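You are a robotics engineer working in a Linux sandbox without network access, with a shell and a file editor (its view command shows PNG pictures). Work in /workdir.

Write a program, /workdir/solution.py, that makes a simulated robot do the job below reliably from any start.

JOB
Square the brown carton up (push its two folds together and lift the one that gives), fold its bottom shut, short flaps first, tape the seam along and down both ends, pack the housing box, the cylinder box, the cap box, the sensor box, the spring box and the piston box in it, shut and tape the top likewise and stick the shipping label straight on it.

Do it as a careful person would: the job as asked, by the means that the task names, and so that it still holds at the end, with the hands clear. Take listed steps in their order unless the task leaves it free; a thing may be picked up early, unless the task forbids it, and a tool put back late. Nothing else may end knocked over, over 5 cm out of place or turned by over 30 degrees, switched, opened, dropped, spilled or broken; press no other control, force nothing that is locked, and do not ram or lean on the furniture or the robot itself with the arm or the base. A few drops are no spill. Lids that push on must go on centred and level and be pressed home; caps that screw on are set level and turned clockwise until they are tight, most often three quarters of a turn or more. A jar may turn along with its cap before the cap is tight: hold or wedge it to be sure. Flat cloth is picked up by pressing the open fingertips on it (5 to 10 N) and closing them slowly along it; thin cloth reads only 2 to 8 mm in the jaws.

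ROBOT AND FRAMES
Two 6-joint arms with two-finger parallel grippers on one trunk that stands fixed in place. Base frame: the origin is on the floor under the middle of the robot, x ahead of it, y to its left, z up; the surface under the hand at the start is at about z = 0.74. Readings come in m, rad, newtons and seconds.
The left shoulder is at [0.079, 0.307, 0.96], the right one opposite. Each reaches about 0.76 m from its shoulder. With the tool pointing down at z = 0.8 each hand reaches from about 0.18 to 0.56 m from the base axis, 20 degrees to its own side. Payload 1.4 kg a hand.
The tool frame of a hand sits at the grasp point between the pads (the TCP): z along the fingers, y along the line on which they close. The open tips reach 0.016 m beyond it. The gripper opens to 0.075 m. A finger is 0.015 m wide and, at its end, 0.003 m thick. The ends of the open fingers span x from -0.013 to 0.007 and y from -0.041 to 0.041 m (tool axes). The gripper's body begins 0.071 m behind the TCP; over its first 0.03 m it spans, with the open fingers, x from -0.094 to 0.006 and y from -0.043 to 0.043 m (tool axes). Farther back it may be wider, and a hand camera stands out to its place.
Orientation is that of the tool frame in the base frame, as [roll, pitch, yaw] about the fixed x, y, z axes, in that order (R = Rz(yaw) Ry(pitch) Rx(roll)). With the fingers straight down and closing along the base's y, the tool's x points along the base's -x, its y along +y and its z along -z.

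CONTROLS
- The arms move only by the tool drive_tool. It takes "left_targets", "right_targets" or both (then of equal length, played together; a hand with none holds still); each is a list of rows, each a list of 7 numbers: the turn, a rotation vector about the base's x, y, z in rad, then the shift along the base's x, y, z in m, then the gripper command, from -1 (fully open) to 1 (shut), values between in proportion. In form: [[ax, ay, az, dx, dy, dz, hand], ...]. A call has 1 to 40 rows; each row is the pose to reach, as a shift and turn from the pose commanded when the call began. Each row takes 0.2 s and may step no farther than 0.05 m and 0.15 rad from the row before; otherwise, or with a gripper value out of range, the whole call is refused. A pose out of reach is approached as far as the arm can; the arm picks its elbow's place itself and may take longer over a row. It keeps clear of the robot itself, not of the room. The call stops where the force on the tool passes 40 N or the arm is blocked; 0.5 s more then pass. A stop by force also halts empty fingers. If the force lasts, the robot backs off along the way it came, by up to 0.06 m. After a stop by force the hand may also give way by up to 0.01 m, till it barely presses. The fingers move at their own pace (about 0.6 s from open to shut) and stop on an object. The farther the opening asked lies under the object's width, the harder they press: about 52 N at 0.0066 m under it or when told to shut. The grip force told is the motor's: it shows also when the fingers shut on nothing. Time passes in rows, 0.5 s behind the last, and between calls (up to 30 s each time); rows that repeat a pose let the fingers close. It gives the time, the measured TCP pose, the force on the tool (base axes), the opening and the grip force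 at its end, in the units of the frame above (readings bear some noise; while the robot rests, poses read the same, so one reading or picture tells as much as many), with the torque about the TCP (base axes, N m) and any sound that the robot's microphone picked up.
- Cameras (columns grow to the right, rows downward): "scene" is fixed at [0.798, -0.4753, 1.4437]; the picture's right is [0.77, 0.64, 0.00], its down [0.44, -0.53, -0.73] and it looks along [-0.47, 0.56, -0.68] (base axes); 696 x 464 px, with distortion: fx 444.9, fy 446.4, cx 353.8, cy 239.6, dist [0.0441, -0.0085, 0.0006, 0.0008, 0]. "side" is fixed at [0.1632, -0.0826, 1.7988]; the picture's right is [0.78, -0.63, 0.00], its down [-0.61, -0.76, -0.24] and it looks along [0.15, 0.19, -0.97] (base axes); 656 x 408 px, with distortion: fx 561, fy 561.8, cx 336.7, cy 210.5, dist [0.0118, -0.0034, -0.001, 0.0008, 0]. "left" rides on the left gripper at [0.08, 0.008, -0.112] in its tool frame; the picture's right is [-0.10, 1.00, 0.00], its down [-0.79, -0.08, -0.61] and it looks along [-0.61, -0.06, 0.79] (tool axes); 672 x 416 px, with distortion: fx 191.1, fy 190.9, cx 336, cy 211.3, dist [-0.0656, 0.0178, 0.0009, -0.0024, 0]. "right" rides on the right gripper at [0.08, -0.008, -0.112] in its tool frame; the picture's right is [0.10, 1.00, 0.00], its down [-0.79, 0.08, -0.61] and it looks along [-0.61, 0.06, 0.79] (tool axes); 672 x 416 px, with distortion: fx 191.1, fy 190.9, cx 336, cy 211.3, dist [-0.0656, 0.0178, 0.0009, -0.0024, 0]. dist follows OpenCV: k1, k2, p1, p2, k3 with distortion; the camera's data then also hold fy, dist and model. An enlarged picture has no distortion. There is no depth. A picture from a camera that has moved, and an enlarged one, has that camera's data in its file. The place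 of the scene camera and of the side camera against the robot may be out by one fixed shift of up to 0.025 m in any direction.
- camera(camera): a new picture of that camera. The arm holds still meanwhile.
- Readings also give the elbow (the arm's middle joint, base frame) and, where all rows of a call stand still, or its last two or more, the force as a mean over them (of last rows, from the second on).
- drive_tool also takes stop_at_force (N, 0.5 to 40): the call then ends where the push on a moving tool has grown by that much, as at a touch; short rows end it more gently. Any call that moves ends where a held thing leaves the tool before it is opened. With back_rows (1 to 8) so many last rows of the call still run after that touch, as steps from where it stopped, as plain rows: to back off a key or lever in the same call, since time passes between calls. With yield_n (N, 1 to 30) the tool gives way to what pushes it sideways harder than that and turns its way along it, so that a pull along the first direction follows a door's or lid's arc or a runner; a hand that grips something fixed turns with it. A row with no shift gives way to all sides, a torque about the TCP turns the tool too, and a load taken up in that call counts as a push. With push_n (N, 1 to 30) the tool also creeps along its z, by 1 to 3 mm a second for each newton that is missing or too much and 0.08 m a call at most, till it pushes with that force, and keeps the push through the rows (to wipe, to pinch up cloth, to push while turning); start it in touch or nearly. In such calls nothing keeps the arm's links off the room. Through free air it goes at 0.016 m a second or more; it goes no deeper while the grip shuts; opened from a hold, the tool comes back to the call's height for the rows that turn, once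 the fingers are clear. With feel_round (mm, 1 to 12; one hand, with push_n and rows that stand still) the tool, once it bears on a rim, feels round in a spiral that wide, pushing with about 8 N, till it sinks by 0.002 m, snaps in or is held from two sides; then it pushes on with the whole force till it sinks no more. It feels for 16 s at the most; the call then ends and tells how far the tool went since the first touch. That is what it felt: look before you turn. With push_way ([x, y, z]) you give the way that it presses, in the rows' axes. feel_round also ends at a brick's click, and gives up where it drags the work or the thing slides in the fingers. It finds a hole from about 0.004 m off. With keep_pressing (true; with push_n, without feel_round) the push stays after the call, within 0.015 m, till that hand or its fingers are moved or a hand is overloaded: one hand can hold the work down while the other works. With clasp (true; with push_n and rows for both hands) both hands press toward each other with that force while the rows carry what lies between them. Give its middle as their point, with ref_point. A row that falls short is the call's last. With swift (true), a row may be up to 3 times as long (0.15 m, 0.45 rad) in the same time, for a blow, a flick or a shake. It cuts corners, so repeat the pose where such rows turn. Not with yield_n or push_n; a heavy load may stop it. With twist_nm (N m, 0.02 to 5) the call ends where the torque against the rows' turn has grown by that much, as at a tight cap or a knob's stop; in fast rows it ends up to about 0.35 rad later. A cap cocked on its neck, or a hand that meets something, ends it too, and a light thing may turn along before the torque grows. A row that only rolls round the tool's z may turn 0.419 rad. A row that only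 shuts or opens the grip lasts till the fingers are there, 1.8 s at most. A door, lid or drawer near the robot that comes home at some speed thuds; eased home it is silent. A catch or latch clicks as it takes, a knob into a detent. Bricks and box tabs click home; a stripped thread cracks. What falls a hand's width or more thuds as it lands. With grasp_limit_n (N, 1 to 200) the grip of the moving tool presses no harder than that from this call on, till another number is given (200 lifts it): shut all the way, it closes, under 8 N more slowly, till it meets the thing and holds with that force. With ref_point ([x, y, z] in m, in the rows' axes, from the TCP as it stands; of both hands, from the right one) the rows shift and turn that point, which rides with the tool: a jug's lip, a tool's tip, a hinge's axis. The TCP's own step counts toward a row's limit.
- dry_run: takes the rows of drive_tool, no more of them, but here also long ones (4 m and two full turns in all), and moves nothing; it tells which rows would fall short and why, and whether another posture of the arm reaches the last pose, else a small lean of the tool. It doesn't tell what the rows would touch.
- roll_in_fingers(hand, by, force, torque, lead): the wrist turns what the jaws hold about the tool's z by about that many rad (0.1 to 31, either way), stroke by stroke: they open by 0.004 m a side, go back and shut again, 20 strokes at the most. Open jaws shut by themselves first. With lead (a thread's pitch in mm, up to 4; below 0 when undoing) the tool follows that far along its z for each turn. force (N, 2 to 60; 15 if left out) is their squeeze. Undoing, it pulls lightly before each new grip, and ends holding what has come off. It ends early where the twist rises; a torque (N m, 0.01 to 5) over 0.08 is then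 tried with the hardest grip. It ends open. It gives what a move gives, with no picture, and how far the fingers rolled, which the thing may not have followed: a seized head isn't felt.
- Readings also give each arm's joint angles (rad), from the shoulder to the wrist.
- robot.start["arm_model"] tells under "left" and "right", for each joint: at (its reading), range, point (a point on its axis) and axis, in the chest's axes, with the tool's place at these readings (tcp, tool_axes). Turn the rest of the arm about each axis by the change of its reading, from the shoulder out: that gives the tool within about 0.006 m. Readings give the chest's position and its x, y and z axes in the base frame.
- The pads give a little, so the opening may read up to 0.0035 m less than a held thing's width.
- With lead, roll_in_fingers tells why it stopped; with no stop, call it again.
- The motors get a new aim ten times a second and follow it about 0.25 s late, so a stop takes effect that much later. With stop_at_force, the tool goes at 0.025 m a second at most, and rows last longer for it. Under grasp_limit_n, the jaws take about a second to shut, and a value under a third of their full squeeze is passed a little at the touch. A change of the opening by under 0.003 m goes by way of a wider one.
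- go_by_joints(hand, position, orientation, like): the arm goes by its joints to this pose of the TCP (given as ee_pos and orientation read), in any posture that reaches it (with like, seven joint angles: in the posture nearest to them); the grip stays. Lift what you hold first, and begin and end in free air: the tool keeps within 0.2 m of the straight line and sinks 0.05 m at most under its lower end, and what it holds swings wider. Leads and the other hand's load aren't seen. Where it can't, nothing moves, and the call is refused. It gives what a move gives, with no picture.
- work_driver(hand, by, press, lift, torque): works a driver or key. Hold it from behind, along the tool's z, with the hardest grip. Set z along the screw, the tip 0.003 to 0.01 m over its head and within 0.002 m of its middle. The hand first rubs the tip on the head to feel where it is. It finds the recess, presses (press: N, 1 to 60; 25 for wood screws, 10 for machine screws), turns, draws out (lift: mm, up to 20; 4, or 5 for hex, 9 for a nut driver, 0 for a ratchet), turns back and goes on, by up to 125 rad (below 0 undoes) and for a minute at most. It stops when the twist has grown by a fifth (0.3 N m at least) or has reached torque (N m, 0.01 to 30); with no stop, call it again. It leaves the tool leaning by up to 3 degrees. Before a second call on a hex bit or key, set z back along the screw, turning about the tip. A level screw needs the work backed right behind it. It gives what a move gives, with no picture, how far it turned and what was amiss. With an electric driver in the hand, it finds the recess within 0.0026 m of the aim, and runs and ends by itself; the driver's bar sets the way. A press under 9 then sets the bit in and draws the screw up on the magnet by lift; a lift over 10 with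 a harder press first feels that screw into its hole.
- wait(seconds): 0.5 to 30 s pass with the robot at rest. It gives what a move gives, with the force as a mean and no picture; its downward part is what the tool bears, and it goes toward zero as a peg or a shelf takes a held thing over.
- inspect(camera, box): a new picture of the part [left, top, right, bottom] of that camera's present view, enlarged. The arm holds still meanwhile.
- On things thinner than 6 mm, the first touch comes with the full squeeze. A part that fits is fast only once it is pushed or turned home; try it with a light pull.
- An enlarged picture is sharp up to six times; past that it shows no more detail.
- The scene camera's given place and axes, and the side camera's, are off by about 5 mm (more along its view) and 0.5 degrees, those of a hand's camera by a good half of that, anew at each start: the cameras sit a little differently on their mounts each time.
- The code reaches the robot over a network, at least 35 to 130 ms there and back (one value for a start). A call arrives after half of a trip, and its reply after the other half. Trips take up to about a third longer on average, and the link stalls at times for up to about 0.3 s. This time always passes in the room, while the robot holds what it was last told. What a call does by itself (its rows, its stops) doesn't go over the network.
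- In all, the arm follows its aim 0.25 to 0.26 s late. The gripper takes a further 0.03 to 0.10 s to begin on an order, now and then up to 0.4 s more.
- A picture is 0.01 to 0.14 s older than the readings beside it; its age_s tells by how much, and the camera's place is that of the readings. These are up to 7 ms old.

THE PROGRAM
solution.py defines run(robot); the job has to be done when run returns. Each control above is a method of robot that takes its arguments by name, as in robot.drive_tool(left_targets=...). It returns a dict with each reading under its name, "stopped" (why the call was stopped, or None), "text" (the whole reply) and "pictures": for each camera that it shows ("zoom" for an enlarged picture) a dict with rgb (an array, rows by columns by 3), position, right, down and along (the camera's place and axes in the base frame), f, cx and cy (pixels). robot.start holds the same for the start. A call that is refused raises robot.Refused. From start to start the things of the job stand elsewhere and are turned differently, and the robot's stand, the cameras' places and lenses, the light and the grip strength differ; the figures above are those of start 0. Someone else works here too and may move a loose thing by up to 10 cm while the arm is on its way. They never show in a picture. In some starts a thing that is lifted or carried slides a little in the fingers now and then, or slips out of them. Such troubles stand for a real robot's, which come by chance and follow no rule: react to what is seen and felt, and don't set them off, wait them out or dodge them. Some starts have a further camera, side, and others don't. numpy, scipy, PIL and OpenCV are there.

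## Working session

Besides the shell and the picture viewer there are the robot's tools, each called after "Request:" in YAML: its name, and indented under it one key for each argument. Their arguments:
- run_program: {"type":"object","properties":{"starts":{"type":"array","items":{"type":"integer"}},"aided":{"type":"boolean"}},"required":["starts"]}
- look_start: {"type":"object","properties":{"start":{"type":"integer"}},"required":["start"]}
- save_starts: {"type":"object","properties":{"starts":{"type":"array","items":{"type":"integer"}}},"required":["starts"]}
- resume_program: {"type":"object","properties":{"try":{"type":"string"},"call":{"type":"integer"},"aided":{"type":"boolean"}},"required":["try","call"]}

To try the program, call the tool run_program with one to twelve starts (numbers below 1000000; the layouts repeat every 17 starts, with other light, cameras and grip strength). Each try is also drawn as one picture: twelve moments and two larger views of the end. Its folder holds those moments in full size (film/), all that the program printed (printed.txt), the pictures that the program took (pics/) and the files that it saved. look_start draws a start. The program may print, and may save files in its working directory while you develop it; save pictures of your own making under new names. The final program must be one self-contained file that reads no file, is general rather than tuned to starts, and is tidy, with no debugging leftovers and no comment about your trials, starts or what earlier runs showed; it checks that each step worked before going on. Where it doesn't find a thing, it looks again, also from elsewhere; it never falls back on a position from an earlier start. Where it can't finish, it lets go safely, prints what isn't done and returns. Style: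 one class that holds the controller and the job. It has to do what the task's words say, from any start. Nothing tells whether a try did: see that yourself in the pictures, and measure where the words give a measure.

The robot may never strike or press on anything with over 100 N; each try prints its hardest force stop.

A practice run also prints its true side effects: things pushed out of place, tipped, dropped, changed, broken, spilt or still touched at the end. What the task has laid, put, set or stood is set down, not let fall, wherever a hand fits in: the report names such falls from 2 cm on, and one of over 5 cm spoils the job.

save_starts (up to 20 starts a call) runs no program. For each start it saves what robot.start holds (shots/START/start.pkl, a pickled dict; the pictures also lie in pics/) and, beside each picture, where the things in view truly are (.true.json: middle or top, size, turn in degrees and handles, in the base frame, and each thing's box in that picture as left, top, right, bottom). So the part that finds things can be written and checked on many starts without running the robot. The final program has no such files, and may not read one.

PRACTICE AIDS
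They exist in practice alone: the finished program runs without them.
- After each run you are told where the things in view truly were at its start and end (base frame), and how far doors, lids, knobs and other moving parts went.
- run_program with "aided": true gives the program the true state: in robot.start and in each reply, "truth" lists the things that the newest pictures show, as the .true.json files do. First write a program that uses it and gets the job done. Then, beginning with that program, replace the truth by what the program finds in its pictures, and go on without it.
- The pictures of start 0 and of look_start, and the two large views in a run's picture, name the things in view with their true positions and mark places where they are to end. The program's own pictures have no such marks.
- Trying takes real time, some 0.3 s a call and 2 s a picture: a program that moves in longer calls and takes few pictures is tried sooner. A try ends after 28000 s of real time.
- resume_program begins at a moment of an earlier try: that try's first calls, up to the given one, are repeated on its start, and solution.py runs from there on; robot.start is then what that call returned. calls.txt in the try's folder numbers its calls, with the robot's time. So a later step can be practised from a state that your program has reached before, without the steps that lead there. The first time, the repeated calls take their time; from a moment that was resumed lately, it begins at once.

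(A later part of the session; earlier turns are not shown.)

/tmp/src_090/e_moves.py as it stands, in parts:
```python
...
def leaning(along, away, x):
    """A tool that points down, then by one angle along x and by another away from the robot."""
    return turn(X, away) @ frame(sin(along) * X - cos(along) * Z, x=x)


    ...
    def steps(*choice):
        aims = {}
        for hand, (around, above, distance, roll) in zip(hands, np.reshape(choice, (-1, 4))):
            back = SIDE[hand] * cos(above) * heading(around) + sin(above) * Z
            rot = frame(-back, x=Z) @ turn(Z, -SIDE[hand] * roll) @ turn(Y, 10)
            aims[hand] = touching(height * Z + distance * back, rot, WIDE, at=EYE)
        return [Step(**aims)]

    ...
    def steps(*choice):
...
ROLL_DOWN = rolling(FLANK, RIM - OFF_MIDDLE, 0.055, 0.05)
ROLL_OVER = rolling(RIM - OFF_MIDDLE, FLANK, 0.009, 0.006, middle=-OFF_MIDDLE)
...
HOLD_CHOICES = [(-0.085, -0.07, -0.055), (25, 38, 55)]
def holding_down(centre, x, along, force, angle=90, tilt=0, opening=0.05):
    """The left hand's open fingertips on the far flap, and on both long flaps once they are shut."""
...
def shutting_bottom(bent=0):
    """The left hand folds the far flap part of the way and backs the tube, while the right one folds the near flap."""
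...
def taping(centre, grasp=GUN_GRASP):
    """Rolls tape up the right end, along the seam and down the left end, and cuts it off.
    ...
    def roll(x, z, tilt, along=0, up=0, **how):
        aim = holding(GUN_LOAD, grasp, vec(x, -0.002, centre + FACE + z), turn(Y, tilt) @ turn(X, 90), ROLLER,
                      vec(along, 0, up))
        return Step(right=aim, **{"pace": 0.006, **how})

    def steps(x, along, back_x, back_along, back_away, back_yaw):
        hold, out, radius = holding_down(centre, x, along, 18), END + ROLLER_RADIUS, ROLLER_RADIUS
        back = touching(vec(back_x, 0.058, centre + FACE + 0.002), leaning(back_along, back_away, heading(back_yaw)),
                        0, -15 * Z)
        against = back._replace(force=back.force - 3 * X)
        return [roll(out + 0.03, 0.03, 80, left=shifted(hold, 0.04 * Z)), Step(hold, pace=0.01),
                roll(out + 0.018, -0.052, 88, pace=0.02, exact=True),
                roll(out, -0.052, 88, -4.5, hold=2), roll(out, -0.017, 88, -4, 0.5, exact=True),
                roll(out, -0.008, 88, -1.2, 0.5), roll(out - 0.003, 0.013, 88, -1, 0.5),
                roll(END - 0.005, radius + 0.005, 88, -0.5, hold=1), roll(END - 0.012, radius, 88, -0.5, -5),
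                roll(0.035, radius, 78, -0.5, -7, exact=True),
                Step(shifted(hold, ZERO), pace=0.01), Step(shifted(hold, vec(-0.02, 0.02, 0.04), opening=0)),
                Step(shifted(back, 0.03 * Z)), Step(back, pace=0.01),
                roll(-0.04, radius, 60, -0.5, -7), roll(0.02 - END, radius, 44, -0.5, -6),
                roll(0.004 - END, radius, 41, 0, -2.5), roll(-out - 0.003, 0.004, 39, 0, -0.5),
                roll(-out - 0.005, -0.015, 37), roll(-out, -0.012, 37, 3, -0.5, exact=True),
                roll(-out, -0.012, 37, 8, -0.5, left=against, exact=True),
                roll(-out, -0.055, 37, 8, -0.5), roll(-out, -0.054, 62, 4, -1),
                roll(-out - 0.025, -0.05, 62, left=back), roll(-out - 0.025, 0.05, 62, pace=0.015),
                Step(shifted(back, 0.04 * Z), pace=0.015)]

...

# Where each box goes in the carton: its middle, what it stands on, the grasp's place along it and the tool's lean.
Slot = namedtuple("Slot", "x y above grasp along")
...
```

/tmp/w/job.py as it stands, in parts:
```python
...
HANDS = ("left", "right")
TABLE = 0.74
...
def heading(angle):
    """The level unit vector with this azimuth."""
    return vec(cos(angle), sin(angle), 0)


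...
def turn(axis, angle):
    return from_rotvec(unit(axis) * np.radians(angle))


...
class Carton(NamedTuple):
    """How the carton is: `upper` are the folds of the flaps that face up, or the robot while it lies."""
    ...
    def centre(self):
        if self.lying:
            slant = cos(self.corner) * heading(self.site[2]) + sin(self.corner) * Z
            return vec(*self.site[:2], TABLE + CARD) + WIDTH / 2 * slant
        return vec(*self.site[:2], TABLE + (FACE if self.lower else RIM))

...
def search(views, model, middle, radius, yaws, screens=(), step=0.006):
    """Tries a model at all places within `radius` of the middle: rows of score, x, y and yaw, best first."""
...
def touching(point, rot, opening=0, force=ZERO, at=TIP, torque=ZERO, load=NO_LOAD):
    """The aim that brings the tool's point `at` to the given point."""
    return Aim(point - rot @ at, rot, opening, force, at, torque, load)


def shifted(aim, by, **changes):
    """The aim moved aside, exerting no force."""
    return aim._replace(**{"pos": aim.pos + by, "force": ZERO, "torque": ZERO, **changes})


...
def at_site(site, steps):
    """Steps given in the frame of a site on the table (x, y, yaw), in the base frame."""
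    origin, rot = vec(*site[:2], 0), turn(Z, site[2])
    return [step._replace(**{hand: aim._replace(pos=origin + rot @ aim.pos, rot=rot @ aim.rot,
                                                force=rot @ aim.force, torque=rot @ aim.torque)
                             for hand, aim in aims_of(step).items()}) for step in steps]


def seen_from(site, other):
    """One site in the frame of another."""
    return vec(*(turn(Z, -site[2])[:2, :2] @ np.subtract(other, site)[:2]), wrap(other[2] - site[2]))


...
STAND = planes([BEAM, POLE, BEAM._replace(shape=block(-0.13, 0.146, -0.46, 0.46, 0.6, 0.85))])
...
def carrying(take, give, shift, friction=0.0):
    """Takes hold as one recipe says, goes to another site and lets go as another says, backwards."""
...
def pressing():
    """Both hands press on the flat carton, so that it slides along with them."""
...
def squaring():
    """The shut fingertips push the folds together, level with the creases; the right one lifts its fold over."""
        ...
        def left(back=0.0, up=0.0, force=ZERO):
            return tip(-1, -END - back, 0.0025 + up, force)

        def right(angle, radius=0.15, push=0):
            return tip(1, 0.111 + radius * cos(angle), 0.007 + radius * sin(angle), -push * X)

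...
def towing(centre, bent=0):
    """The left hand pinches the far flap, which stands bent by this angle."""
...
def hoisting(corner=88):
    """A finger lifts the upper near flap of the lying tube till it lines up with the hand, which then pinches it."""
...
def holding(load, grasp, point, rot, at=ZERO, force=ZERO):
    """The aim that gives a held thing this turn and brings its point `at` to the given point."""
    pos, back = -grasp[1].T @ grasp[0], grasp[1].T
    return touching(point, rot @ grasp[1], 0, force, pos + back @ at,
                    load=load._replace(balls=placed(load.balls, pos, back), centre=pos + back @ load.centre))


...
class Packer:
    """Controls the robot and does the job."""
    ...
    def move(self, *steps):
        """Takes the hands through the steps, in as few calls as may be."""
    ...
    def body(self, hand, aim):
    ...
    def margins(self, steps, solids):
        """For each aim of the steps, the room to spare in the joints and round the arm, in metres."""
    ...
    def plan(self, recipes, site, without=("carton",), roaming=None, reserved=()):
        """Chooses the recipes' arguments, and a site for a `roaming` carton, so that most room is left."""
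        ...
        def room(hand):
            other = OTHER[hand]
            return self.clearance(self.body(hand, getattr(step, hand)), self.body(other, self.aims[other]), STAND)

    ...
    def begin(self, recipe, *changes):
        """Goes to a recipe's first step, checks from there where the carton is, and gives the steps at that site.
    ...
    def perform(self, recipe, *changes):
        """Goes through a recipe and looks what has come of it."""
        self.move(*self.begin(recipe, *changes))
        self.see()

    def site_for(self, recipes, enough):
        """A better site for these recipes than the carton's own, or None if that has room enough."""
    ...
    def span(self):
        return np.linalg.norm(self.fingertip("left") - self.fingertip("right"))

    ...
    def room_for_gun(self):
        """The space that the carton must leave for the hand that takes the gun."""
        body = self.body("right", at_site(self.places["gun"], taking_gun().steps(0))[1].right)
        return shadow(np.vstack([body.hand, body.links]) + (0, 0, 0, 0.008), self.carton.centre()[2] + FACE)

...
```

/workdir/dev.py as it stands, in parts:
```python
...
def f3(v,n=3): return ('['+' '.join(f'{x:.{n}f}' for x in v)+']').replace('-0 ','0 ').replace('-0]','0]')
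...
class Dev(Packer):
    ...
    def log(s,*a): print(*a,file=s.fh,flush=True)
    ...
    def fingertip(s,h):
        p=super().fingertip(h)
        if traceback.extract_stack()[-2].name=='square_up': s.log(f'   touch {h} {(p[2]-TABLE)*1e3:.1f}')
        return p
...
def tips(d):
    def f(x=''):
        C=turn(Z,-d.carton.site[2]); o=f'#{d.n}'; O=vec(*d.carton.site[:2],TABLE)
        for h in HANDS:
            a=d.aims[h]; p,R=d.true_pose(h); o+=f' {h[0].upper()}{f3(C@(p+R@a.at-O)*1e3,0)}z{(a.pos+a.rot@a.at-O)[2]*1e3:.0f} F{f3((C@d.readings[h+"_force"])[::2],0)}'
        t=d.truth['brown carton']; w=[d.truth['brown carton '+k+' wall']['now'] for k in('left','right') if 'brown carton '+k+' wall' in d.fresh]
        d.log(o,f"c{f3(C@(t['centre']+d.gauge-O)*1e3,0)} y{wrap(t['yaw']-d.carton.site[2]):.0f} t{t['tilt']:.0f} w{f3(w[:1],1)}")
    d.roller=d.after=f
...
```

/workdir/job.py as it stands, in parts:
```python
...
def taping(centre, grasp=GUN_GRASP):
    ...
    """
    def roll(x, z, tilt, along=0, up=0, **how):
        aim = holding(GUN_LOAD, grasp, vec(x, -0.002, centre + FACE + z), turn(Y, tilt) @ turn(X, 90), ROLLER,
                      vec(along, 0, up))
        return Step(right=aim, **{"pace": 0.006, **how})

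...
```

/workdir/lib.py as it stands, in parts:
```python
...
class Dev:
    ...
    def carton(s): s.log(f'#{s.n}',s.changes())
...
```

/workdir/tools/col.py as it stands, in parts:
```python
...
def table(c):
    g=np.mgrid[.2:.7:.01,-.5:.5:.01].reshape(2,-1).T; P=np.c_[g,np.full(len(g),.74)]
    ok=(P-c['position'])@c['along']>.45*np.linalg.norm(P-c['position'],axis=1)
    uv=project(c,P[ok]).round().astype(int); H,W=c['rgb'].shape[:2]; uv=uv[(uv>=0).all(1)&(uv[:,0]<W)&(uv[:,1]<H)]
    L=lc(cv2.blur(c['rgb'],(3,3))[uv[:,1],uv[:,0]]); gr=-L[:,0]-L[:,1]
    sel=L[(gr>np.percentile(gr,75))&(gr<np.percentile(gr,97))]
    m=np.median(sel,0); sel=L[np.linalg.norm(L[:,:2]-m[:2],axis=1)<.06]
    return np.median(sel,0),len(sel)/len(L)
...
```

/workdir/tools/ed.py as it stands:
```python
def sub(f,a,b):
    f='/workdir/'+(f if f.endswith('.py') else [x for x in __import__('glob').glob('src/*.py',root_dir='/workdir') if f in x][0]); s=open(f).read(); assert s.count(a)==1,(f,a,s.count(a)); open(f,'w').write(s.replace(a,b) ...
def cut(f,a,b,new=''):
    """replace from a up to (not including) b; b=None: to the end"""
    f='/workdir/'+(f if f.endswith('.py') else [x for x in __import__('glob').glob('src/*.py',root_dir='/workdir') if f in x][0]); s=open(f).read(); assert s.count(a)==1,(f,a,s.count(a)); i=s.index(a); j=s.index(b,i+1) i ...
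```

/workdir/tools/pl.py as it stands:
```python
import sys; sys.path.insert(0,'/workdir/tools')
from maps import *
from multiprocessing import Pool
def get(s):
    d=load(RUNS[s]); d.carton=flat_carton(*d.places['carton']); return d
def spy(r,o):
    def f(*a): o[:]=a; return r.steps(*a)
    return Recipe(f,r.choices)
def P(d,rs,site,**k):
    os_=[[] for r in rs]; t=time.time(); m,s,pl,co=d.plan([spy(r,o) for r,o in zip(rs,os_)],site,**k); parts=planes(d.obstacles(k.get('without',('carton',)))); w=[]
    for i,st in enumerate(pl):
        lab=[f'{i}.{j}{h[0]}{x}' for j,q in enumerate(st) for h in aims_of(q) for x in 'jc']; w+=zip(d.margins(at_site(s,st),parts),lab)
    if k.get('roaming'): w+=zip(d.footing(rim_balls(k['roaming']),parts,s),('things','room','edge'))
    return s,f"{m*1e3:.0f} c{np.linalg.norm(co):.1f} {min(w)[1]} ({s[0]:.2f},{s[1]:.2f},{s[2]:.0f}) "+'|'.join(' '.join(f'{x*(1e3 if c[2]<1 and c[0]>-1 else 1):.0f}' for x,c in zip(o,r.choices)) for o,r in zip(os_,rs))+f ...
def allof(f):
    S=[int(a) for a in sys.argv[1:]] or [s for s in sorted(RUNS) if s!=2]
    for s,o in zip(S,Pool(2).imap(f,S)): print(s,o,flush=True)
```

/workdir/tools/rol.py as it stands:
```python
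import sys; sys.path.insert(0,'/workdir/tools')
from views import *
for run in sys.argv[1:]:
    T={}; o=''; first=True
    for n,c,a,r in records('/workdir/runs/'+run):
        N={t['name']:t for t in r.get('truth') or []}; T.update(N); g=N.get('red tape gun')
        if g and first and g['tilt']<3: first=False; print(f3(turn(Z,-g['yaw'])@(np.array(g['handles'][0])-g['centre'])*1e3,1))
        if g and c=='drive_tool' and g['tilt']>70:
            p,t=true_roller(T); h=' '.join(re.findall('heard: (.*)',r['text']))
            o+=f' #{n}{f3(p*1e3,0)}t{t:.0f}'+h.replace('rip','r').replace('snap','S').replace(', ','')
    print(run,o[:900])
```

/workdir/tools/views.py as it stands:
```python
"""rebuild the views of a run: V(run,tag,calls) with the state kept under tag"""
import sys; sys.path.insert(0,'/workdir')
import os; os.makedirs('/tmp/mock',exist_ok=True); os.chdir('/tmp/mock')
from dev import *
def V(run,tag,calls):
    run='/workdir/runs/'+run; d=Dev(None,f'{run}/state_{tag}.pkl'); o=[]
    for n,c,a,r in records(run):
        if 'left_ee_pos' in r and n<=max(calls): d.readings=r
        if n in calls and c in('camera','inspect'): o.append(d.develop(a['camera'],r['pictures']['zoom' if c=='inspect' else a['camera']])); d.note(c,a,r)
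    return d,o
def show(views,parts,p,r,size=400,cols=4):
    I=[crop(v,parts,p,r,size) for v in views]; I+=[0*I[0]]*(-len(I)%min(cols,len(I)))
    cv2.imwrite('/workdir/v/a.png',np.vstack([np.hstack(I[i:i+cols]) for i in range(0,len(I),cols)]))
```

```bash
cd /workdir/runs; for s in 97 98 101 85; do echo "== $s"; grep -n "tape\|grasp" 090_start$s/log.txt | sed -n 1,24p | cut -c1-150; done; cd /tmp/w; python /workdir/tools/rol.py 090_start97 090_start98 090_start101 090_start85 090_start94 090_start99 | cut -c1-700
```

```text
== 97
81:#145 tape R op21.6 gun[535 -133 1084 -58 88]
82:   grasp [-1 1 -3] [0 -1 0]
84:#149 tape R op21.6 Le[-6 8 -10]F[0 0 17] gun[540 -137 996 -111 86]
85:#150 tape RF[-3 0 -5] op21.6 gun[543 -137 997 -112 86]
86:#151 tape Re[-3 2 0]F[-5 -4 -10] op21.6 Le[-6 8 -10]F[-1 0 17] carton[351 -70 861 -40 90] gun[529 -127 1032 -99 87] !! heard: rip
87:#152 tape R op21.6 Le[-6 8 -10]F[0 1 17] gun[447 -50 1070 -54 88] !! heard: rip, rip, rip
88:#153 tape Re[4 -1 0] op21.6 
89:#154 tape Re[3 0 0] op21.6 gun[444 -48 1070 -54 88]
90:#155 tape R op21.6 LF[3 1 14] lbf=97
91:#156 tape R op21.6 LF[0 0 16] gun[293 90 1056 -46 88] !! heard: rip, rip, rip, rip, rip, rip
92:#157 tape Re[1 -3 -1]F[-1 -5 -7] op21.6 LF[1 0 16] gun[246 128 1017 -46 88] !! heard: rip
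93:#158 tape Re[7 -19 7]F[-5 0 -3] op21.6 Le[-1 3 0]F[-2 0 15] carton[368 -91 871 -31 94] gun[249 120 1020 -47 87] !! heard: rip
94:#159 tape Le[-2 4 1]F[-6 0 16] Re[6 -20 8]F[-5 1 -4] op21.6 gun[253 125 1013 -47 87]
95:#160 tape Le[-3 4 1]F[-2 1 16] Re[7 -20 8]F[-8 8 -4] op21.6 carton[370 -94 870 -30 93]
96:#161 tape RF[0 -3 -6] op21.6 Le[1 7 -18] carton[366 -101 861 -30 90] gun[276 107 1106 -48 88] !! heard: snap
97:#162 tape RF[1 -2 -6] op21.6 LF[7 0 0] 
100:   grasp [-1 1 1] [0 1 1]
108:   tape [0 3 44 59 64 55 56 59 nan nan nan] min-0
109:FAIL seal-bottom RuntimeError('the tape has a gap') seal:1940
125:FAIL seal-bottom RuntimeError('there is no room to work') seal:1937 tape:1950 steps_for:1774
129:   grasp [-1 1 1] [0 1 1]
142:FAIL seal-bottom RuntimeError('there is no room to work') seal:1937 tape:1950 steps_for:1774
== 98
89:#153 tape Re[4 0 4]F[7 2 0] op21.9 gun[543 -124 1084 -60 86]
90:   grasp [-1 1 -2] [0 1 0]
92:#157 tape RF[7 2 0] op21.9 Le[-5 10 -6]F[0 1 19] gun[548 -124 987 -94 88]
93:#158 tape RF[-8 0 -7] op21.9 gun[550 -125 991 -88 88]
94:#159 tape R op21.9 gun[549 -126 987 -95 88]
95:#160 tape RF[-2 0 -5] op21.9 
96:#161 tape Re[-5 3 2]F[-1 -4 -7] op21.9 Le[-5 11 -6]F[0 1 18] gun[535 -116 1026 -89 88]
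97:#162 tape Re[24 -81 -27]F[7 -5 -3] op21.9 Le[-9 11 -6]F[-1 2 20] carton[343 -60 861 -44 90] lw=89 gun[472 -97 1034 -68 81]
98:FAIL seal-bottom RuntimeError('something holds the right hand back') seal:1937 tape:1955 move:1300 settle:1324
102:   grasp [-7 0 0] [0 1 0]
120:FAIL seal-bottom RuntimeError('there is no room to work') seal:1937 tape:1950 steps_for:1774
124:   grasp [-2 0 0] [0 2 -1]
142:FAIL seal-bottom RuntimeError('there is no room to work') seal:1937 tape:1950 steps_for:1774
== 101
111:#187 tape RF[-6 0 -8] op21.8 gun[537 -200 1079 -75 85]
112:   grasp [-1 0 5] [1 4 0]
114:#191 tape RF[-7 0 -5] op21.8 Le[-5 9 -9]F[0 1 18] gun[541 -206 993 -82 89]
115:#192 tape Re[-3 4 2]F[2 -3 -5] op21.8 Le[-5 10 -9]F[1 1 19] gun[529 -196 1030 -74 89]
116:#193 tape Re[5 -3 3] op21.8 Le[-5 9 -10]F[0 1 18] gun[451 -116 1069 -46 90] !! heard: rip, rip, rip
117:#194 tape Re[6 -3 3] op21.8 gun[448 -114 1069 -46 90]
118:#195 tape Re[4 -1 3] op21.8 Le[-5 4 -5]F[1 0 17] gun[443 -108 1069 -47 90] !! heard: rip
119:#196 tape Re[2 -5 3] op21.8 Le[-5 4 -5]F[1 0 15] gun[292 41 1051 -46 90] !! heard: rip, rip, rip
120:#197 tape RF[-3 5 -4] op21.8 Le[-5 4 -5]F[1 0 15] gun[259 73 1017 -45 90] !! heard: snap
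121:#198 tape Re[2 -13 1]F[-6 -2 -6] op21.8 Le[-5 3 -5]F[-2 -1 14] carton[367 -126 861 -42 90] gun[260 69 1016 -46 89] lbf=98 !! heard: rip
122:#199 tape Le[-8 3 -4]F[-1 0 14] Re[3 -15 3]F[-7 0 -4] op21.8 gun[264 72 1016 -46 90]
123:#200 tape Le[-8 4 -4]F[0 -2 14] Re[4 -15 4]F[-5 3 -4] op21.8 carton[370 -128 861 -41 90]
124:#201 tape Le[-10 4 -3]F[-1 0 15] Re[4 -16 6]F[-6 5 -3] op21.8 
125:#202 tape RF[0 -2 -5] op21.8 Le[-3 4 -17] gun[285 51 1103 -46 90] !! heard: rip, snap
126:#203 tape RF[0 -1 -6] op21.8 L 
129:   grasp [0 0 -2] [0 2 0]
135:   tape [46 49 48 0 -1 62 60 55 -1 -1 -2] min-2
136:FAIL seal-bottom RuntimeError('the tape has a gap') seal:1940
== 85
87:#162 tape RF[-7 0 -10] op21.7 gun[507 -229 1083 -74 86]
88:   grasp [0 0 -2] [0 4 0]
90:#166 tape Re[-4 -1 -2] op21.7 Le[-1 15 -9]F[1 0 18] gun[513 -233 994 -105 88]
91:#167 tape Re[-4 2 -2]F[-5 -1 -7] op21.7 gun[515 -232 995 -99 89]
92:#168 tape R op21.7 gun[517 -234 997 -91 89]
93:#169 tape RF[4 0 -2] op21.7 gun[516 -234 995 -94 89]
94:#170 tape Re[-5 0 0]F[2 -4 -7] op21.7 Le[-1 15 -9]F[1 0 18] gun[502 -223 1030 -93 89] !! heard: rip
95:#171 tape Re[-6 0 -2]F[-1 -5 -6] op21.7 gun[503 -222 1030 -97 88]
96:#172 tape Re[-6 -1 -2]F[0 -4 -4] op21.7 gun[504 -222 1030 -100 88]
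97:#173 tape RF[5 0 5] op21.7 Le[-1 15 -9]F[1 1 17] gun[432 -134 1069 -49 90] kbf=90 !! heard: rip, rip, rip
98:#174 tape R op21.7 
99:#175 tape R op21.7 Le[-1 3 -4]F[-4 1 14] gun[429 -132 1069 -49 90]
100:#176 tape R op21.7 LF[0 1 16] gun[296 28 1055 -50 90] !! heard: rip, rip, rip, rip, rip, rip
101:#177 tape RF[-1 -4 -5] op21.7 LF[0 0 16] gun[258 68 1016 -50 89] !! heard: rip
102:#178 tape Re[5 -9 4]F[-3 0 -5] op21.7 LF[2 -3 16] carton[341 -141 861 -47 90] gun[259 64 1015 -51 88] !! heard: rip
103:#179 tape LF[8 -1 16] Re[4 -10 4]F[-4 9 -1] op21.7 gun[259 64 1010 -52 88] !! heard: rip
104:#180 tape Re[3 -11 3]F[-5 2 -4] op21.7 
105:#181 tape Re[3 -11 1]F[-5 4 -3] op21.7 
106:#182 tape RF[0 -2 -6] op21.7 Le[0 6 -18] gun[283 43 1103 -50 90] !! heard: rip, snap
107:#183 tape RF[-1 -2 -6] op21.7 LF[-7 2 -1] 
109:   grasp [-2 0 -1] [-1 1 -1]
115:   tape [52 54 54 68 64 63 61 56 54 46 45] min45
141:   grasp [1 0 0] [0 2 0]
149:   grasp [-4 0 1] [0 0 -1]
[-93.5 -16.3 0.0]
090_start97  #145[151 -6 28]t81 #149[138 -6 -55]t89 #150[140 -4 -54]t89 #151[126 -6 -20]t88r #152[42 0 12]t77rrr #153[41 0 12]t77 #154[36 0 13]t78 #155[38 -2 11]t77 #156[-85 7 12]t45rrrrrr #157[-125 6 -14]t36r #158[-123 43 -13]t34r #159[-123 54 -21]t34 #160[-124 56 -21]t34 #161[-163 58 49]t63S #162[-163 58 49]t63 #163[-163 58 49]t63 #164[-163 58 49]t63
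[-93.2 -16.9 0.0]
090_start98  #153[160 -8 27]t80 #157[142 -5 -65]t88 #158[144 -4 -61]t88 #159[144 -6 -65]t88 #160[144 -6 -64]t88 #161[126 -7 -25]t89 #162[128 -14 -24]t67 #163[141 -10 -4]t67 #164[140 -10 -4]t67
[-93.4 -17.5 0.0]
090_start101  #187[154 -11 23]t81 #191[143 -13 -59]t88 #192[127 -14 -22]t88 #193[45 -11 11]t77rrr #194[42 -12 11]t76 #195[34 -12 11]t76r #196[-89 -10 12]t41rrr #197[-123 -10 -14]t36S #198[-124 -3 -14]t35r #199[-124 5 -13]t35 #200[-124 7 -14]t35 #201[-125 7 -16]t35 #202[-160 2 46]t62rS #203[-160 2 46]t62 #204[-161 2 46]t63
[-93.3 -17.4 0.0]
090_start85  #162[155 -6 27]t80 #166[141 -4 -57]t89 #167[140 -2 -56]t89 #168[144 -2 -54]t89 #169[143 -3 -56]t89 #170[127 -6 -22]t88r #171[126 -5 -21]t89 #172[126 -4 -21]t89 #173[41 -1 12]t78rrr #174[39 -1 12]t78 #175[37 -5 12]t78 #176[-87 0 12]t45rrrrrr #177[-125 -3 -18]t37r #178[-124 3 -18]t37r #179[-124 3 -22]t37r #180[-123 4 -23]t36 #181[-123 5 -23]t37 #182[-155 5 46]t62rS #183[-155 5 46]t62 #184[-155 5 47]t62 #185[-155 5 47]t62
[-93.7 -16.5 0.0]
090_start94  #143[149 -10 28]t81 #146[140 -4 -52]t89 #147[143 -2 -53]t88 #148[126 -6 -15]t88r #149[128 -5 -16]t88 #150[127 -3 -17]t88r #151[127 -3 -17]t88 #152[40 -2 11]t77rrr #153[40 -2 11]t77 #154[38 0 11]t77 #155[20 -3 12]t74r #156[-110 1 14]t39rrrrrrr #157[-125 1 -13]t36 #158[-126 3 -15]t37 #159[-125 10 -14]t35r #160[-124 12 -12]t35 #161[-125 16 -15]t35 #162[-124 16 -16]t35 #163[-158 9 50]t62rS #164[-158 8 50]t62 #165[-158 8 50]t62
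[-93.7 -16.5 0.0]
090_start99  #206[154 -5 29]t80 #210[139 -2 -50]t89 #211[140 -2 -48]t89 #212[127 -7 -14]t88r #213[128 -4 -15]t88r #214[128 -2 -14]t88 #215[37 -2 12]t78rrrr #216[34 1 12]t79r #217[34 4 11]t79 #218[32 4 11]t79 #219[10 0 12]t71r #220[-133 4 4]t39rrrrrr #221[-125 1 -9]t35 #222[-123 4 -10]t35 #223[-124 12 -9]t34r #224[-124 18 -11]t34 #225[-123 20 -11]t33 #226[-124 21 -12]t34 #227[-159 15 53]t62rS #228[-159 15 53]t62 #229[-160 14 53]t62 #443[151 -7 30]t81 #447[140 -4 -49]t89 #448[143 -3 -50]t88 #449[127 -3 -14]t88rSr #450[36 -4 12]t78rrrr #451[36 0 12]t78 #452[38 2 12]t78 #453[20 4 13]t73r #454[-115 7 12]t39rrrrr #455[-125 3 -8]t36 #456[-124 5 -7]t35 #457[-124 4 -9]t36r #458[-123 5 -10]t35 #459[-1
```

```bash
cd /workdir && cat tools/ed.py && python - <<'E'
import sys; sys.path.insert(0,'tools')
s=open('src/e_moves.py').read()
a=s.index("    def steps(x, along, back_x, back_along, back_away, back_yaw):"); b=s.index("# Where each box goes")
new='''    def steps(x, along, back_x, back_y, back_along, back_away, back_yaw):
        def back(y, along=0):
            return touching(vec(back_x, y, centre + FACE + 0.002), leaning(back_along, back_away, heading(back_yaw)),
                            0, vec(along, 0, -15))

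        hold, out, radius = holding_down(centre, x, along, 18), END + ROLLER_RADIUS, ROLLER_RADIUS
        beside, behind = back(0.058), back(back_y)
        return [roll(out + 0.03, 0.03, 80, left=shifted(hold, 0.04 * Z)), Step(hold, pace=0.01),
                roll(out + 0.018, -0.052, 88, pace=0.02, exact=True),
                roll(out, -0.052, 88, -7, hold=2, left=hold._replace(force=hold.force + 2.5 * X)),
                roll(out, -0.017, 88, -6.5, 0.5, exact=True),
                roll(out, -0.008, 88, -1.2, 0.5, left=hold), roll(out - 0.003, 0.017, 88, -1, 0.5),
                roll(END - 0.007, radius + 0.01, 88, -0.5, hold=1), roll(END - 0.012, radius, 88, -0.5, -7),
                roll(0.035, radius, 78, -0.5, -10, exact=True),
                Step(shifted(hold, ZERO), pace=0.01), Step(shifted(hold, vec(-0.02, 0.02, 0.04), opening=0)),
                Step(shifted(beside, 0.03 * Z)), Step(beside, pace=0.01),
                roll(-0.04, radius, 60, -0.5, -10), roll(0.025 - END, radius, 45, -0.5, -10),
                *(Step(aim, pace=0.015) for aim in (shifted(beside, 0.015 * Z), shifted(behind, 0.015 * Z), behind)),
                roll(0.004 - END, radius, 41, 0, -3.5), roll(-out - 0.003, 0.004, 39, 0, -0.5),
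                roll(-out - 0.005, -0.015, 37), roll(-out, -0.012, 37, 3, -0.5, exact=True),
                roll(-out, -0.012, 37, 8, -0.5, left=back(back_y, -3), exact=True),
                roll(-out, -0.055, 37, 8, -0.5), roll(-out, -0.054, 62, 4, -1),
                roll(-out - 0.025, -0.05, 62, left=behind), roll(-out - 0.025, 0.05, 62, pace=0.015),
                Step(shifted(behind, 0.04 * Z), pace=0.015)]

    return Recipe(steps, HOLD_CHOICES + [(-0.05, 0, 0.04), (0, 0.01, 0.03), (-10, 15, 45), (-62, -46, -20),
                                         (120, 180, 240)])


'''
open('src/e_moves.py','w').write(s[:a]+new+s[b:])
E
cd /tmp/w; cat > /tmp/t4.py <<'E'
import sys; sys.path.insert(0,'/workdir/tools')
from pl import *
def f(k):
    d=get(6); d.log=lambda *a:0; d.places={}; d.room[:]=1; d.table[:]=1
    c=d.carton=Carton(vec(.39,0,-75),90,(90,0,90,0),lying=False); z=c.centre()[2]
    site=vec(*[(.40,-.11,-50),(.41,0,-40),(.44,0,-32),(.42,-.07,-40),(.40,0,-30),(.39,-.05,-40)][k])
    return ''.join('\n   '+P(d,[r],site)[1] for r in (taping(z),ROLL_DOWN,ROLL_OVER,shutting_bottom()))
allof(f)
E
time python /tmp/t4.py 0 1 2 3 4 5
```

```text
def sub(f,a,b):
    f='/workdir/'+(f if f.endswith('.py') else [x for x in __import__('glob').glob('src/*.py',root_dir='/workdir') if f in x][0]); s=open(f).read(); assert s.count(a)==1,(f,a,s.count(a)); open(f,'w').write(s.replace(a,b))
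def cut(f,a,b,new=''):
    """replace from a up to (not including) b; b=None: to the end"""
    f='/workdir/'+(f if f.endswith('.py') else [x for x in __import__('glob').glob('src/*.py',root_dir='/workdir') if f in x][0]); s=open(f).read(); assert s.count(a)==1,(f,a,s.count(a)); i=s.index(a); j=s.index(b,i+1) if b else len(s); open(f,'w').write(s[:i]+new+s[j:]); return s[i:j]
0 
   5 c2.0 0.21rc (0.40,-0.11,-50) -72 30 -33 30 23 -62 232 3s
   11 c0.5 0.0rj (0.40,-0.11,-50) 38 28 28 52 0s
   11 c0.5 0.0lj (0.40,-0.11,-50) 40 31 8 45 0s
   11 c0.2 0.17lj (0.40,-0.11,-50) -72 30 1 -29 30 -90 1s
1 
   -12 c11.8 0.21rc (0.41,0.00,-40) -70 33 -50 30 18 -62 240 2s
   7 c0.9 0.7rj (0.41,0.00,-40) 44 28 24 55 1s
   8 c0.8 0.0lj (0.41,0.00,-40) 40 31 8 44 1s
   12 c0.1 0.17lj (0.41,0.00,-40) -71 33 -1 -27 30 -91 2s
2 
   2 c1.8 0.21rc (0.44,0.00,-32) -71 32 -2 19 19 -55 211 2s
   -49 c28.0 0.7rj (0.44,0.00,-32) 45 28 32 55 1s
   -14 c9.3 0.0rj (0.44,0.00,-32) 45 28 29 55 1s
   11 c0.2 0.17lj (0.44,0.00,-32) -72 32 5 -23 34 -92 2s
3 
   -4 c3.8 0.21rc (0.42,-0.07,-40) -72 31 7 18 23 -50 194 1s
   -7 c6.0 0.0rj (0.42,-0.07,-40) 45 28 27 55 1s
   -0 c3.9 0.1lc (0.42,-0.07,-40) 45 28 12 54 1s
   11 c0.2 0.17lj (0.42,-0.07,-40) -73 31 4 -26 32 -91 1s
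4 
   -35 c28.1 0.21rc (0.40,0.00,-30) -68 35 -1 10 16 -48 181 1s
   -31 c30.3 0.0lj (0.40,0.00,-30) 45 28 20 55 1s
   -28 c30.4 0.0lj (0.40,0.00,-30) 45 28 6 55 1s
   12 c0.1 0.17lj (0.40,0.00,-30) -71 34 2 -25 32 -91 2s
5 
   -22 c17.9 0.21rc (0.39,-0.05,-40) -71 32 -2 18 25 -51 192 1s
   -6 c5.3 0.0lj (0.39,-0.05,-40) 45 28 26 55 1s
   -8 c9.5 0.0lj (0.39,-0.05,-40) 45 30 6 47 1s
   12 c0.2 0.17lj (0.39,-0.05,-40) -72 32 0 -27 30 -90 1s
real	0m13.986s
user	0m25.371s
sys	0m0.141s
```

```bash
cd /tmp/w; cat > /tmp/t5.py <<'E'
import sys; sys.path.insert(0,'/workdir/tools')
from pl import *
d=get(6); d.log=lambda *a:0; d.places={}; d.room[:]=1; d.table[:]=1
c=d.carton=Carton(vec(.39,0,-75),90,(90,0,90,0),lying=False); z=c.centre()[2]
def am(a,b):
    D=np.linalg.norm(a[:,None,:3]-b[:,:3],axis=2)-a[:,3:]-b[:,3]; i=np.unravel_index(D.argmin(),D.shape); return f'{D.min()*1e3:.0f}({i[0]}/{len(a)},{i[1]}/{len(b)})'
for site in [(.40,-.11,-50),(.41,0,-40),(.44,0,-32),(.42,-.07,-40),(.40,0,-30),(.43,-.1,-48)]:
    site=vec(*site); st=at_site(site,d.plan([taping(z)],site).steps[0])
    for k in (21,26):
        R=d.body('right',st[k].right); L=d.body('left',st[18].left)
        print(site,k,'stand',*[f'{gap(b,STAND)*1e3-15:.0f}' for b in (R.hand,R.told,R.links[-3:]+(0,0,0,.014))],'hh',am(R.hand,L.hand),'hl',am(R.hand,L.links),'ll',am(R.links,L.links),'tl',am(R.told,L.links),'lt',am(R.links,L.told),f3(R.links[-1]))
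E
python /tmp/t5.py; sed -n '/def link_balls/,/^$/p;/def hand_balls/,/^$/p' /workdir/src/b_arm.py
```

```text
[  0.4   -0.11 -50.  ] 21 stand 57 58 10 hh 48(48/55,42/45) hl 44(43/55,6/20) ll 139(19/20,5/20) tl 55(8/43,7/20) lt 285(19/20,42/43) [0.081 0.085 1.117 0.035]
[  0.4   -0.11 -50.  ] 26 stand 78 81 58 hh 47(49/55,42/45) hl 73(43/55,9/20) ll 173(19/20,9/20) tl 77(5/43,8/20) lt 261(19/20,42/43) [0.139 0.015 1.161 0.035]
[  0.41   0.   -40.  ] 21 stand 88 90 22 hh 57(48/55,42/45) hl 30(44/55,5/20) ll 130(19/20,3/20) tl 38(8/43,5/20) lt 282(19/20,42/43) [0.062 0.136 1.121 0.035]
[  0.41   0.   -40.  ] 26 stand 91 92 46 hh 57(49/55,42/45) hl 58(43/55,7/20) ll 159(19/20,6/20) tl 63(8/43,7/20) lt 257(19/20,42/43) [0.131 0.077 1.164 0.035]
[  0.44   0.   -32.  ] 21 stand 55 56 2 hh 49(47/55,42/45) hl 49(43/55,5/20) ll 152(19/20,4/20) tl 55(5/43,6/20) lt 300(19/20,42/43) [0.076 0.087 1.122 0.035]
[  0.44   0.   -32.  ] 26 stand 95 98 64 hh 46(49/55,42/45) hl 66(43/55,7/20) ll 170(19/20,7/20) tl 70(5/43,8/20) lt 282(19/20,42/43) [0.153 0.037 1.165 0.035]
[  0.42  -0.07 -40.  ] 21 stand 37 39 -4 hh 36(47/55,42/45) hl 47(43/55,6/20) ll 148(19/20,5/20) tl 56(8/43,6/20) lt 292(19/20,42/43) [0.072 0.067 1.119 0.035]
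[  0.42  -0.07 -40.  ] 26 stand 79 82 61 hh 34(48/55,42/45) hl 63(43/55,8/20) ll 165(19/20,8/20) tl 68(8/43,8/20) lt 274(19/20,42/43) [0.141 0.008 1.163 0.035]
[  0.4   0.  -30. ] 21 stand 21 22 -35 hh 52(47/55,42/45) hl 58(43/55,4/20) ll 161(19/20,5/20) tl 62(8/43,5/20) lt 304(19/20,42/43) [0.033 0.074 1.120 0.035]
[  0.4   0.  -30. ] 26 stand 53 56 33 hh 44(48/55,42/45) hl 66(43/55,7/20) ll 164(19/20,7/20) tl 71(12/43,7/20) lt 282(19/20,42/43) [0.112 0.028 1.164 0.035]
[  0.43  -0.1  -48.  ] 21 stand 73 75 26 hh 48(48/55,42/45) hl 43(43/55,6/20) ll 136(19/20,5/20) tl 54(8/43,7/20) lt 280(19/20,42/43) [0.105 0.084 1.119 0.035]
[  0.43  -0.1  -48.  ] 26 stand 103 107 77 hh 48(49/55,42/45) hl 72(43/55,9/20) ll 170(19/20,9/20) tl 78(12/43,9/20) lt 256(19/20,42/43) [0.165 0.016 1.162 0.035]
def hand_balls(opening):
    """The hand as balls (x, y, z, radius) in the tool frame; the last four are its camera."""
    balls = []
    for side in (1, -1):
        for x, z, r in ((0.003, 0.012, 0.004), (-0.005, 0.012, 0.004), (0.002, 0.001, 0.006),
                        (-0.013, 0.002, 0.006), (0, -0.013, 0.008), (-0.024, -0.011, 0.008),
                        (-0.003, -0.031, 0.011), (-0.022, -0.03, 0.011), (-0.04, -0.028, 0.01),
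                        (-0.005, -0.056, 0.014), (-0.03, -0.055, 0.014), (-0.055, -0.05, 0.014),
                        (-0.079, -0.058, 0.014)):
            balls.append((x, side * (opening / 2 + r - 0.002), z, r))
        balls += [(x, side * 0.026, -0.084, 0.018) for x in (-0.01, -0.033, -0.056, -0.079)]
    balls += [(-0.01, 0, -0.084, 0.018), (-0.079, 0, -0.088, 0.018)]
    balls += [(-0.044, 0, z, 0.034) for z in (-0.11, -0.138, -0.166)]
    balls += [(0.005, 0, -0.122, 0.01), (0.03, 0, -0.122, 0.01), (0.055, 0, -0.122, 0.01), (0.086, 0, -0.12, 0.019)]
    return np.array(balls)

def link_balls(arm):
    """Upper arm, forearm and wrist as balls in the base frame; the last two are a motor that juts out."""
    _, shoulder, elbow, pitch, yaw, _ = arm.points
    fore = from_rotvec(arm.axes[1] * np.arctan2(ELBOW_OFFSET, FOREARM)) @ unit(pitch - elbow)
    shares, motor = np.arange(9)[:, None] / 8, cross(unit(yaw - pitch), arm.axes[3])
    centres = np.vstack([shoulder + shares * (elbow - shoulder), pitch - (1 - shares) * FOREARM * fore,
                         (pitch + yaw) / 2, yaw, yaw + 0.035 * motor, yaw + 0.07 * motor])
    return np.column_stack([centres, np.full(len(centres), 0.035)])
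```

```bash
cd /workdir && python - <<'E'
import sys; sys.path.insert(0,'tools')
from ed import *
cut('e_moves',"    def roll(x, z, tilt, along=0, up=0, **how):","        def back(y, along=0):",'''    def steps(hold_x, hold_along, skew, back_x, back_y, back_along, back_away, back_yaw):
        def roll(x, z, tilt, along=0, up=0, **how):
            rot = turn(Z, skew * np.interp(tilt, (62, 88), (1, 0))) @ turn(Y, tilt) @ turn(X, 90)
            aim = holding(GUN_LOAD, grasp, vec(x, -0.002, centre + FACE + z), rot, ROLLER, vec(along, 0, up))
            return Step(right=aim, **{"pace": 0.006, **how})

''')
sub('e_moves',"holding_down(centre, x, along, 18), END + ROLLER_RADIUS","holding_down(centre, hold_x, hold_along, 18), END + ROLLER_RADIUS")
sub('e_moves',"""[(-0.05, 0, 0.04), (0, 0.01, 0.03), (-10, 15, 45), (-62, -46, -20),
                                         (120, 180, 240)]""","""[(-6, 0, 6), (-0.05, -0.01, 0.03), (0, 0.008, 0.022), (-10, 15, 45),
                                         (-56, -44, -20), (120, 180, 240)]""")
E
cd /tmp/w; cat > /tmp/t3.py <<'E'
import sys; sys.path.insert(0,'/workdir/tools')
from pl import *
def f(s):
    d=get(s); d.log=lambda *a:0; c=d.carton=Carton(vec(.39,0,-75),90,(90,0,90,0),lying=False); z=c.centre()[2]
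    R=[shutting_bottom(),taping(z),ROLL_DOWN,ROLL_OVER,towing(z)]
    site,o=P(d,R,TAPING_SITE,roaming=c,reserved=[d.room_for_gun()])
    return ' '.join(o.split()[:4])+' '+o.split('|')[1]+' '+o.split()[-1]
allof(f)
E
time python /tmp/t3.py 0 6 10 12 13 16
```

```text
0 4 c2.3 1.20rc (0.39,-0.10,-51) -70 33 6 -34 21 23 -51 217 36s
6 6 c1.4 1.21rc (0.42,-0.09,-46) -74 31 3 -7 20 24 -53 204 39s
10 3 c2.6 1.21rc (0.43,-0.09,-46) -70 36 6 -47 22 14 -55 236 39s
12 -1 c5.7 1.22rc (0.40,-0.01,-41) -70 36 6 -50 22 15 -56 240 40s
13 -3 c7.2 1.21rc (0.41,0.00,-40) -70 35 6 -48 21 14 -56 240 38s
16 -7 c6.4 1.21rc (0.40,-0.05,-44) -70 37 6 -50 22 16 -56 240 44s
real	2m3.245s
user	3m40.267s
sys	0m0.460s
```

```bash
cd /workdir/runs; for s in 99 101; do echo "== $s"; sed -n '/=== survey/,/=== square_up/p' 090_start$s/log.txt | cut -c1-130 | grep -v "see\|park\|let_go"; done
```

```text
== 99
=== survey call 45 t=131 real=150 cpu=16
   plan squarin hoistin m-0  7s
   plan squarin hoistin m10 [514 31 -85] 14s
   fit4 0.77 [489 22 -62] c2 [2 2 0 -3] err[-1 0 0 0]
#52 perform L RF[-6 -3 -2] carton[511 27 742 -86 0]
   fit4 0.81 [526 26 -86] c3 [1 4 1 -3] err[0 -1 1 0]
   fit4 0.78 [525 25 -86] c4 [-1 5 1 -3] err[-1 -1 2 0]
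#65 square_ Le[-6 4 0]F[-4 2 8] Re[-8 -3 1]F[-5 -1 9] 
   touch left -0.1
   touch right -0.3
#66 square_ L R 
#67 square_ L R 
#68 square_ R 
#69 square_ Le[-1 -6 1]F[1 13 4] Re[-3 6 2]F[1 -14 2] 
   span362 [-107.9 4.7 3.1] [254.4 3.1 8.9]
#70 square_ Le[0 -3 0]F[-6 12 6] Re[6 1 11]F[3 -13 2] carton[514 29 764 -85 12]
   span365 [-110.1 5.1 2.4] [245.8 11.8 81.4]
#71 square_ L R carton[511 26 742 -86 0]
#72 square_ L 
#73 square_ L R 
FAIL square_up RuntimeError('the carton did not open') square_up:1831
=== fail73 call 73 t=227 real=257 cpu=31
   fit4 0.69 [525 25 -86] c5 [-1 12 -1 -3] err[-2 -1 4 0]
   fit4 0.80 [526 24 -86] c4 [-1 9 -1 -1] err[-1 -1 2 0]
=== recover82 call 82 t=256 real=284 cpu=34
   fit4 0.79 [525 24 -86] c4 [-2 9 0 -1] err[-1 -1 2 0]
#89 square_ Le[-6 5 0]F[-6 2 8] Re[-8 -3 1]F[-2 -1 8] 
   touch left -0.3
   touch right 0.1
#90 square_ L R 
#91 square_ L 
#92 square_ Le[0 -5 1]F[3 14 3] Re[-3 7 3]F[-2 -14 1] 
   span362 [-108.1 3.8 3.7] [253.6 1.0 9.9]
#93 square_ Le[0 -3 0]F[1 12 5] Re[5 0 7]F[-6 -13 3] carton[514 28 763 -85 11]
   span364 [-110.1 3.7 2.8] [245.9 8.6 77.0]
#94 square_ LF[4 0 0] R carton[512 25 742 -86 0]
#95 square_ L 
#96 square_ L 
#97 square_ L 
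#98 square_ L R 
FAIL square_up RuntimeError('the carton did not open') square_up:1831
=== fail98 call 98 t=296 real=324 cpu=37
   fit4 0.77 [525 24 -87] c5 [-4 15 -2 -2] err[-2 -1 4 -1]
   fit4 0.79 [526 23 -87] c4 [-2 12 -1 -1] err[-1 -1 2 -1]
=== recover107 call 107 t=325 real=355 cpu=39
   fit4 0.74 [526 23 -87] c4 [-1 8 -2 -1] err[-1 -1 2 -1]
#114 square_ Le[-5 5 0]F[-7 1 9] Re[-6 -3 1]F[-2 1 7] 
   touch left -0.1
   touch right 0.2
#115 square_ L R 
#116 square_ L R 
#117 square_ Le[1 -5 0]F[2 14 5] Re[-2 7 3]F[9 -17 0] 
   span362 [-108.9 -14.4 2.0] [253.5 -16.1 10.5]
#118 square_ Le[1 -4 -1]F[5 11 4] Re[0 14 14]F[4 -10 3] lw=33
   span351 [-109.3 -14.3 1.9] [232.3 -13.7 83.9]
#119 square_ L Re[5 5 13] carton[514 32 742 -85 0]
#120 square_ L RF[-7 1 -2] carton[518 42 742 -84 0] lw=84
#121 square_ L R 
   fit4 0.65 [533 42 -85] c83 [-2 4 0 -2] err[0 -1 -1 -1]
   fit4W 0.68 [533 44 -85] c82 [-1 3 0 -2] err[0 0 -1 -1]
=== square_up call 127 t=375 real=413 cpu=49
== 101
=== survey call 44 t=124 real=143 cpu=16
   fit4 0.94 [352 103 -93] c2 [1 1 2 -2] err[-1 -1 0 0]
#51 square_ Le[-6 3 -1]F[0 0 7] op0.4 Re[-14 -6 -3]F[-5 -6 14] 
   touch left -2.0
   touch right -4.1
#52 square_ L op0.4 R 
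#53 square_ Le[-4 -6 0]F[-2 12 4] op0.4 Re[-1 6 1]F[0 -12 0] 
   span362 [-107.7 -16.9 2.0] [254.7 -14.4 8.2]
#54 square_ Le[-4 -1 -1]F[1 12 4] op0.4 Re[19 4 14]F[0 -16 0] carton[372 110 765 -90 12]
   span364 [-112.2 -16.8 1.5] [241.3 5.9 84.2]
#55 square_ L op0.4 R carton[364 103 742 -93 0]
#56 square_ R 
#57 square_ R 
#58 square_ LF[5 0 -3] op0.4 RF[5 2 -4] 
FAIL square_up RuntimeError('the carton did not open') square_up:1831
=== fail58 call 58 t=174 real=189 cpu=20
   fit4 0.90 [349 104 -93] c3 [3 1 2 -2] err[-1 0 1 0]
=== recover67 call 67 t=200 real=208 cpu=22
   fit4 0.84 [349 104 -93] c3 [3 3 2 -2] err[-1 0 1 0]
#74 square_ Le[-4 4 0]F[-2 0 9] Re[-11 -6 0]F[-9 -8 21] 
   touch left -0.4
   touch right -0.6
#75 square_ L R 
#76 square_ Le[-3 -4 0]F[2 15 1] Re[-2 8 3]F[2 -12 0] 
   span362 [-108.9 -16.9 2.5] [253.4 -16.5 10.2]
#77 square_ LF[4 13 1] Re[17 3 11]F[0 -13 1] carton[368 110 764 -90 12]
   span364 [-112.3 -16.4 2.2] [242.5 2.4 81.1]
#78 square_ L RF[2 2 -5] carton[362 104 742 -93 0]
#79 square_ L R 
#80 square_ R 
#81 square_ L R 
FAIL square_up RuntimeError('the carton did not open') square_up:1831
=== fail81 call 81 t=234 real=242 cpu=26
   fit4 0.87 [346 105 -93] c4 [4 2 2 -2] err[-1 0 2 0]
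=== recover90 call 90 t=258 real=263 cpu=28
   fit4 0.84 [346 105 -93] c3 [4 4 3 -2] err[-1 0 1 0]
#97 square_ Le[-5 4 1]F[-1 1 8] Re[-10 -5 1]F[-4 -6 17] 
   touch left 0.2
   touch right 0.3
#98 square_ L R 
#99 square_ Le[-4 -5 0]F[-1 12 2] Re[1 7 5]F[-5 -11 4] 
   span363 [-108.6 -17.2 2.1] [254.2 -12.2 11.8]
#100 square_ Le[-5 -3 -1]F[2 10 1] Re[14 19 22]F[-1 -8 2] carton[364 106 742 -90 0] lw=36
   span348 [-109.8 -18.3 1.8] [226.3 0.1 91.9]
#101 square_ L Re[5 7 10] 
#102 square_ L R carton[367 126 742 -92 0] lw=85
#103 square_ L R 
   fit4 0.77 [352 126 -92] c84 [2 1 1 -2] err[-1 -1 0 0]
=== square_up call 109 t=308 real=320 cpu=33
```

```bash
cd /workdir && cat > solution.py <<'E'
import sys; sys.path.insert(0,'/workdir')
from dev import *
def run(robot):
    s=re.search(r'start(\d+)',os.getcwd()+' '+os.path.realpath('.')).group(1)
    d=Dev(robot,f'/workdir/runs/090_start{s}/state_survey.pkl'); self=d
    for enough in (0.004, -0.004):
        site = self.site_for([squaring(), hoisting()], enough)
        if site is None: break
        self.perform(carrying(pressing(), pressing(), seen_from(self.carton.site, site), 1.8), {"site": site})
    steps = self.begin(squaring(), {"corner": 88}, {"corner": 35})
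    touch, push, lift, finish = steps[:3], steps[3:7], steps[7:9], steps[9:]
    self.move(*touch)
    for hand in HANDS:
        self.errors[hand][14] += np.clip(TABLE - self.fingertip(hand)[2], -0.004, 0.004)
    self.move(*push); tips(d)
    u=heading(d.carton.site[2])
    def more(st,f,hold): return st._replace(left=st.left._replace(force=st.left.force+f*u),right=st.right._replace(force=st.right.force-f*u),hold=hold)
    d.move(more(push[-1],0,8)); flat=d.span()
    for f in (0,0,3,3,6,6,9):
        st=more(lift[0],f,6); d.log(f,f3(np.array(d.margins([st],STAND))[::2]*1e3,0)); d.move(st)
        if flat-Packer.span(d)>.012: break
E
```

```text
(no output)
```

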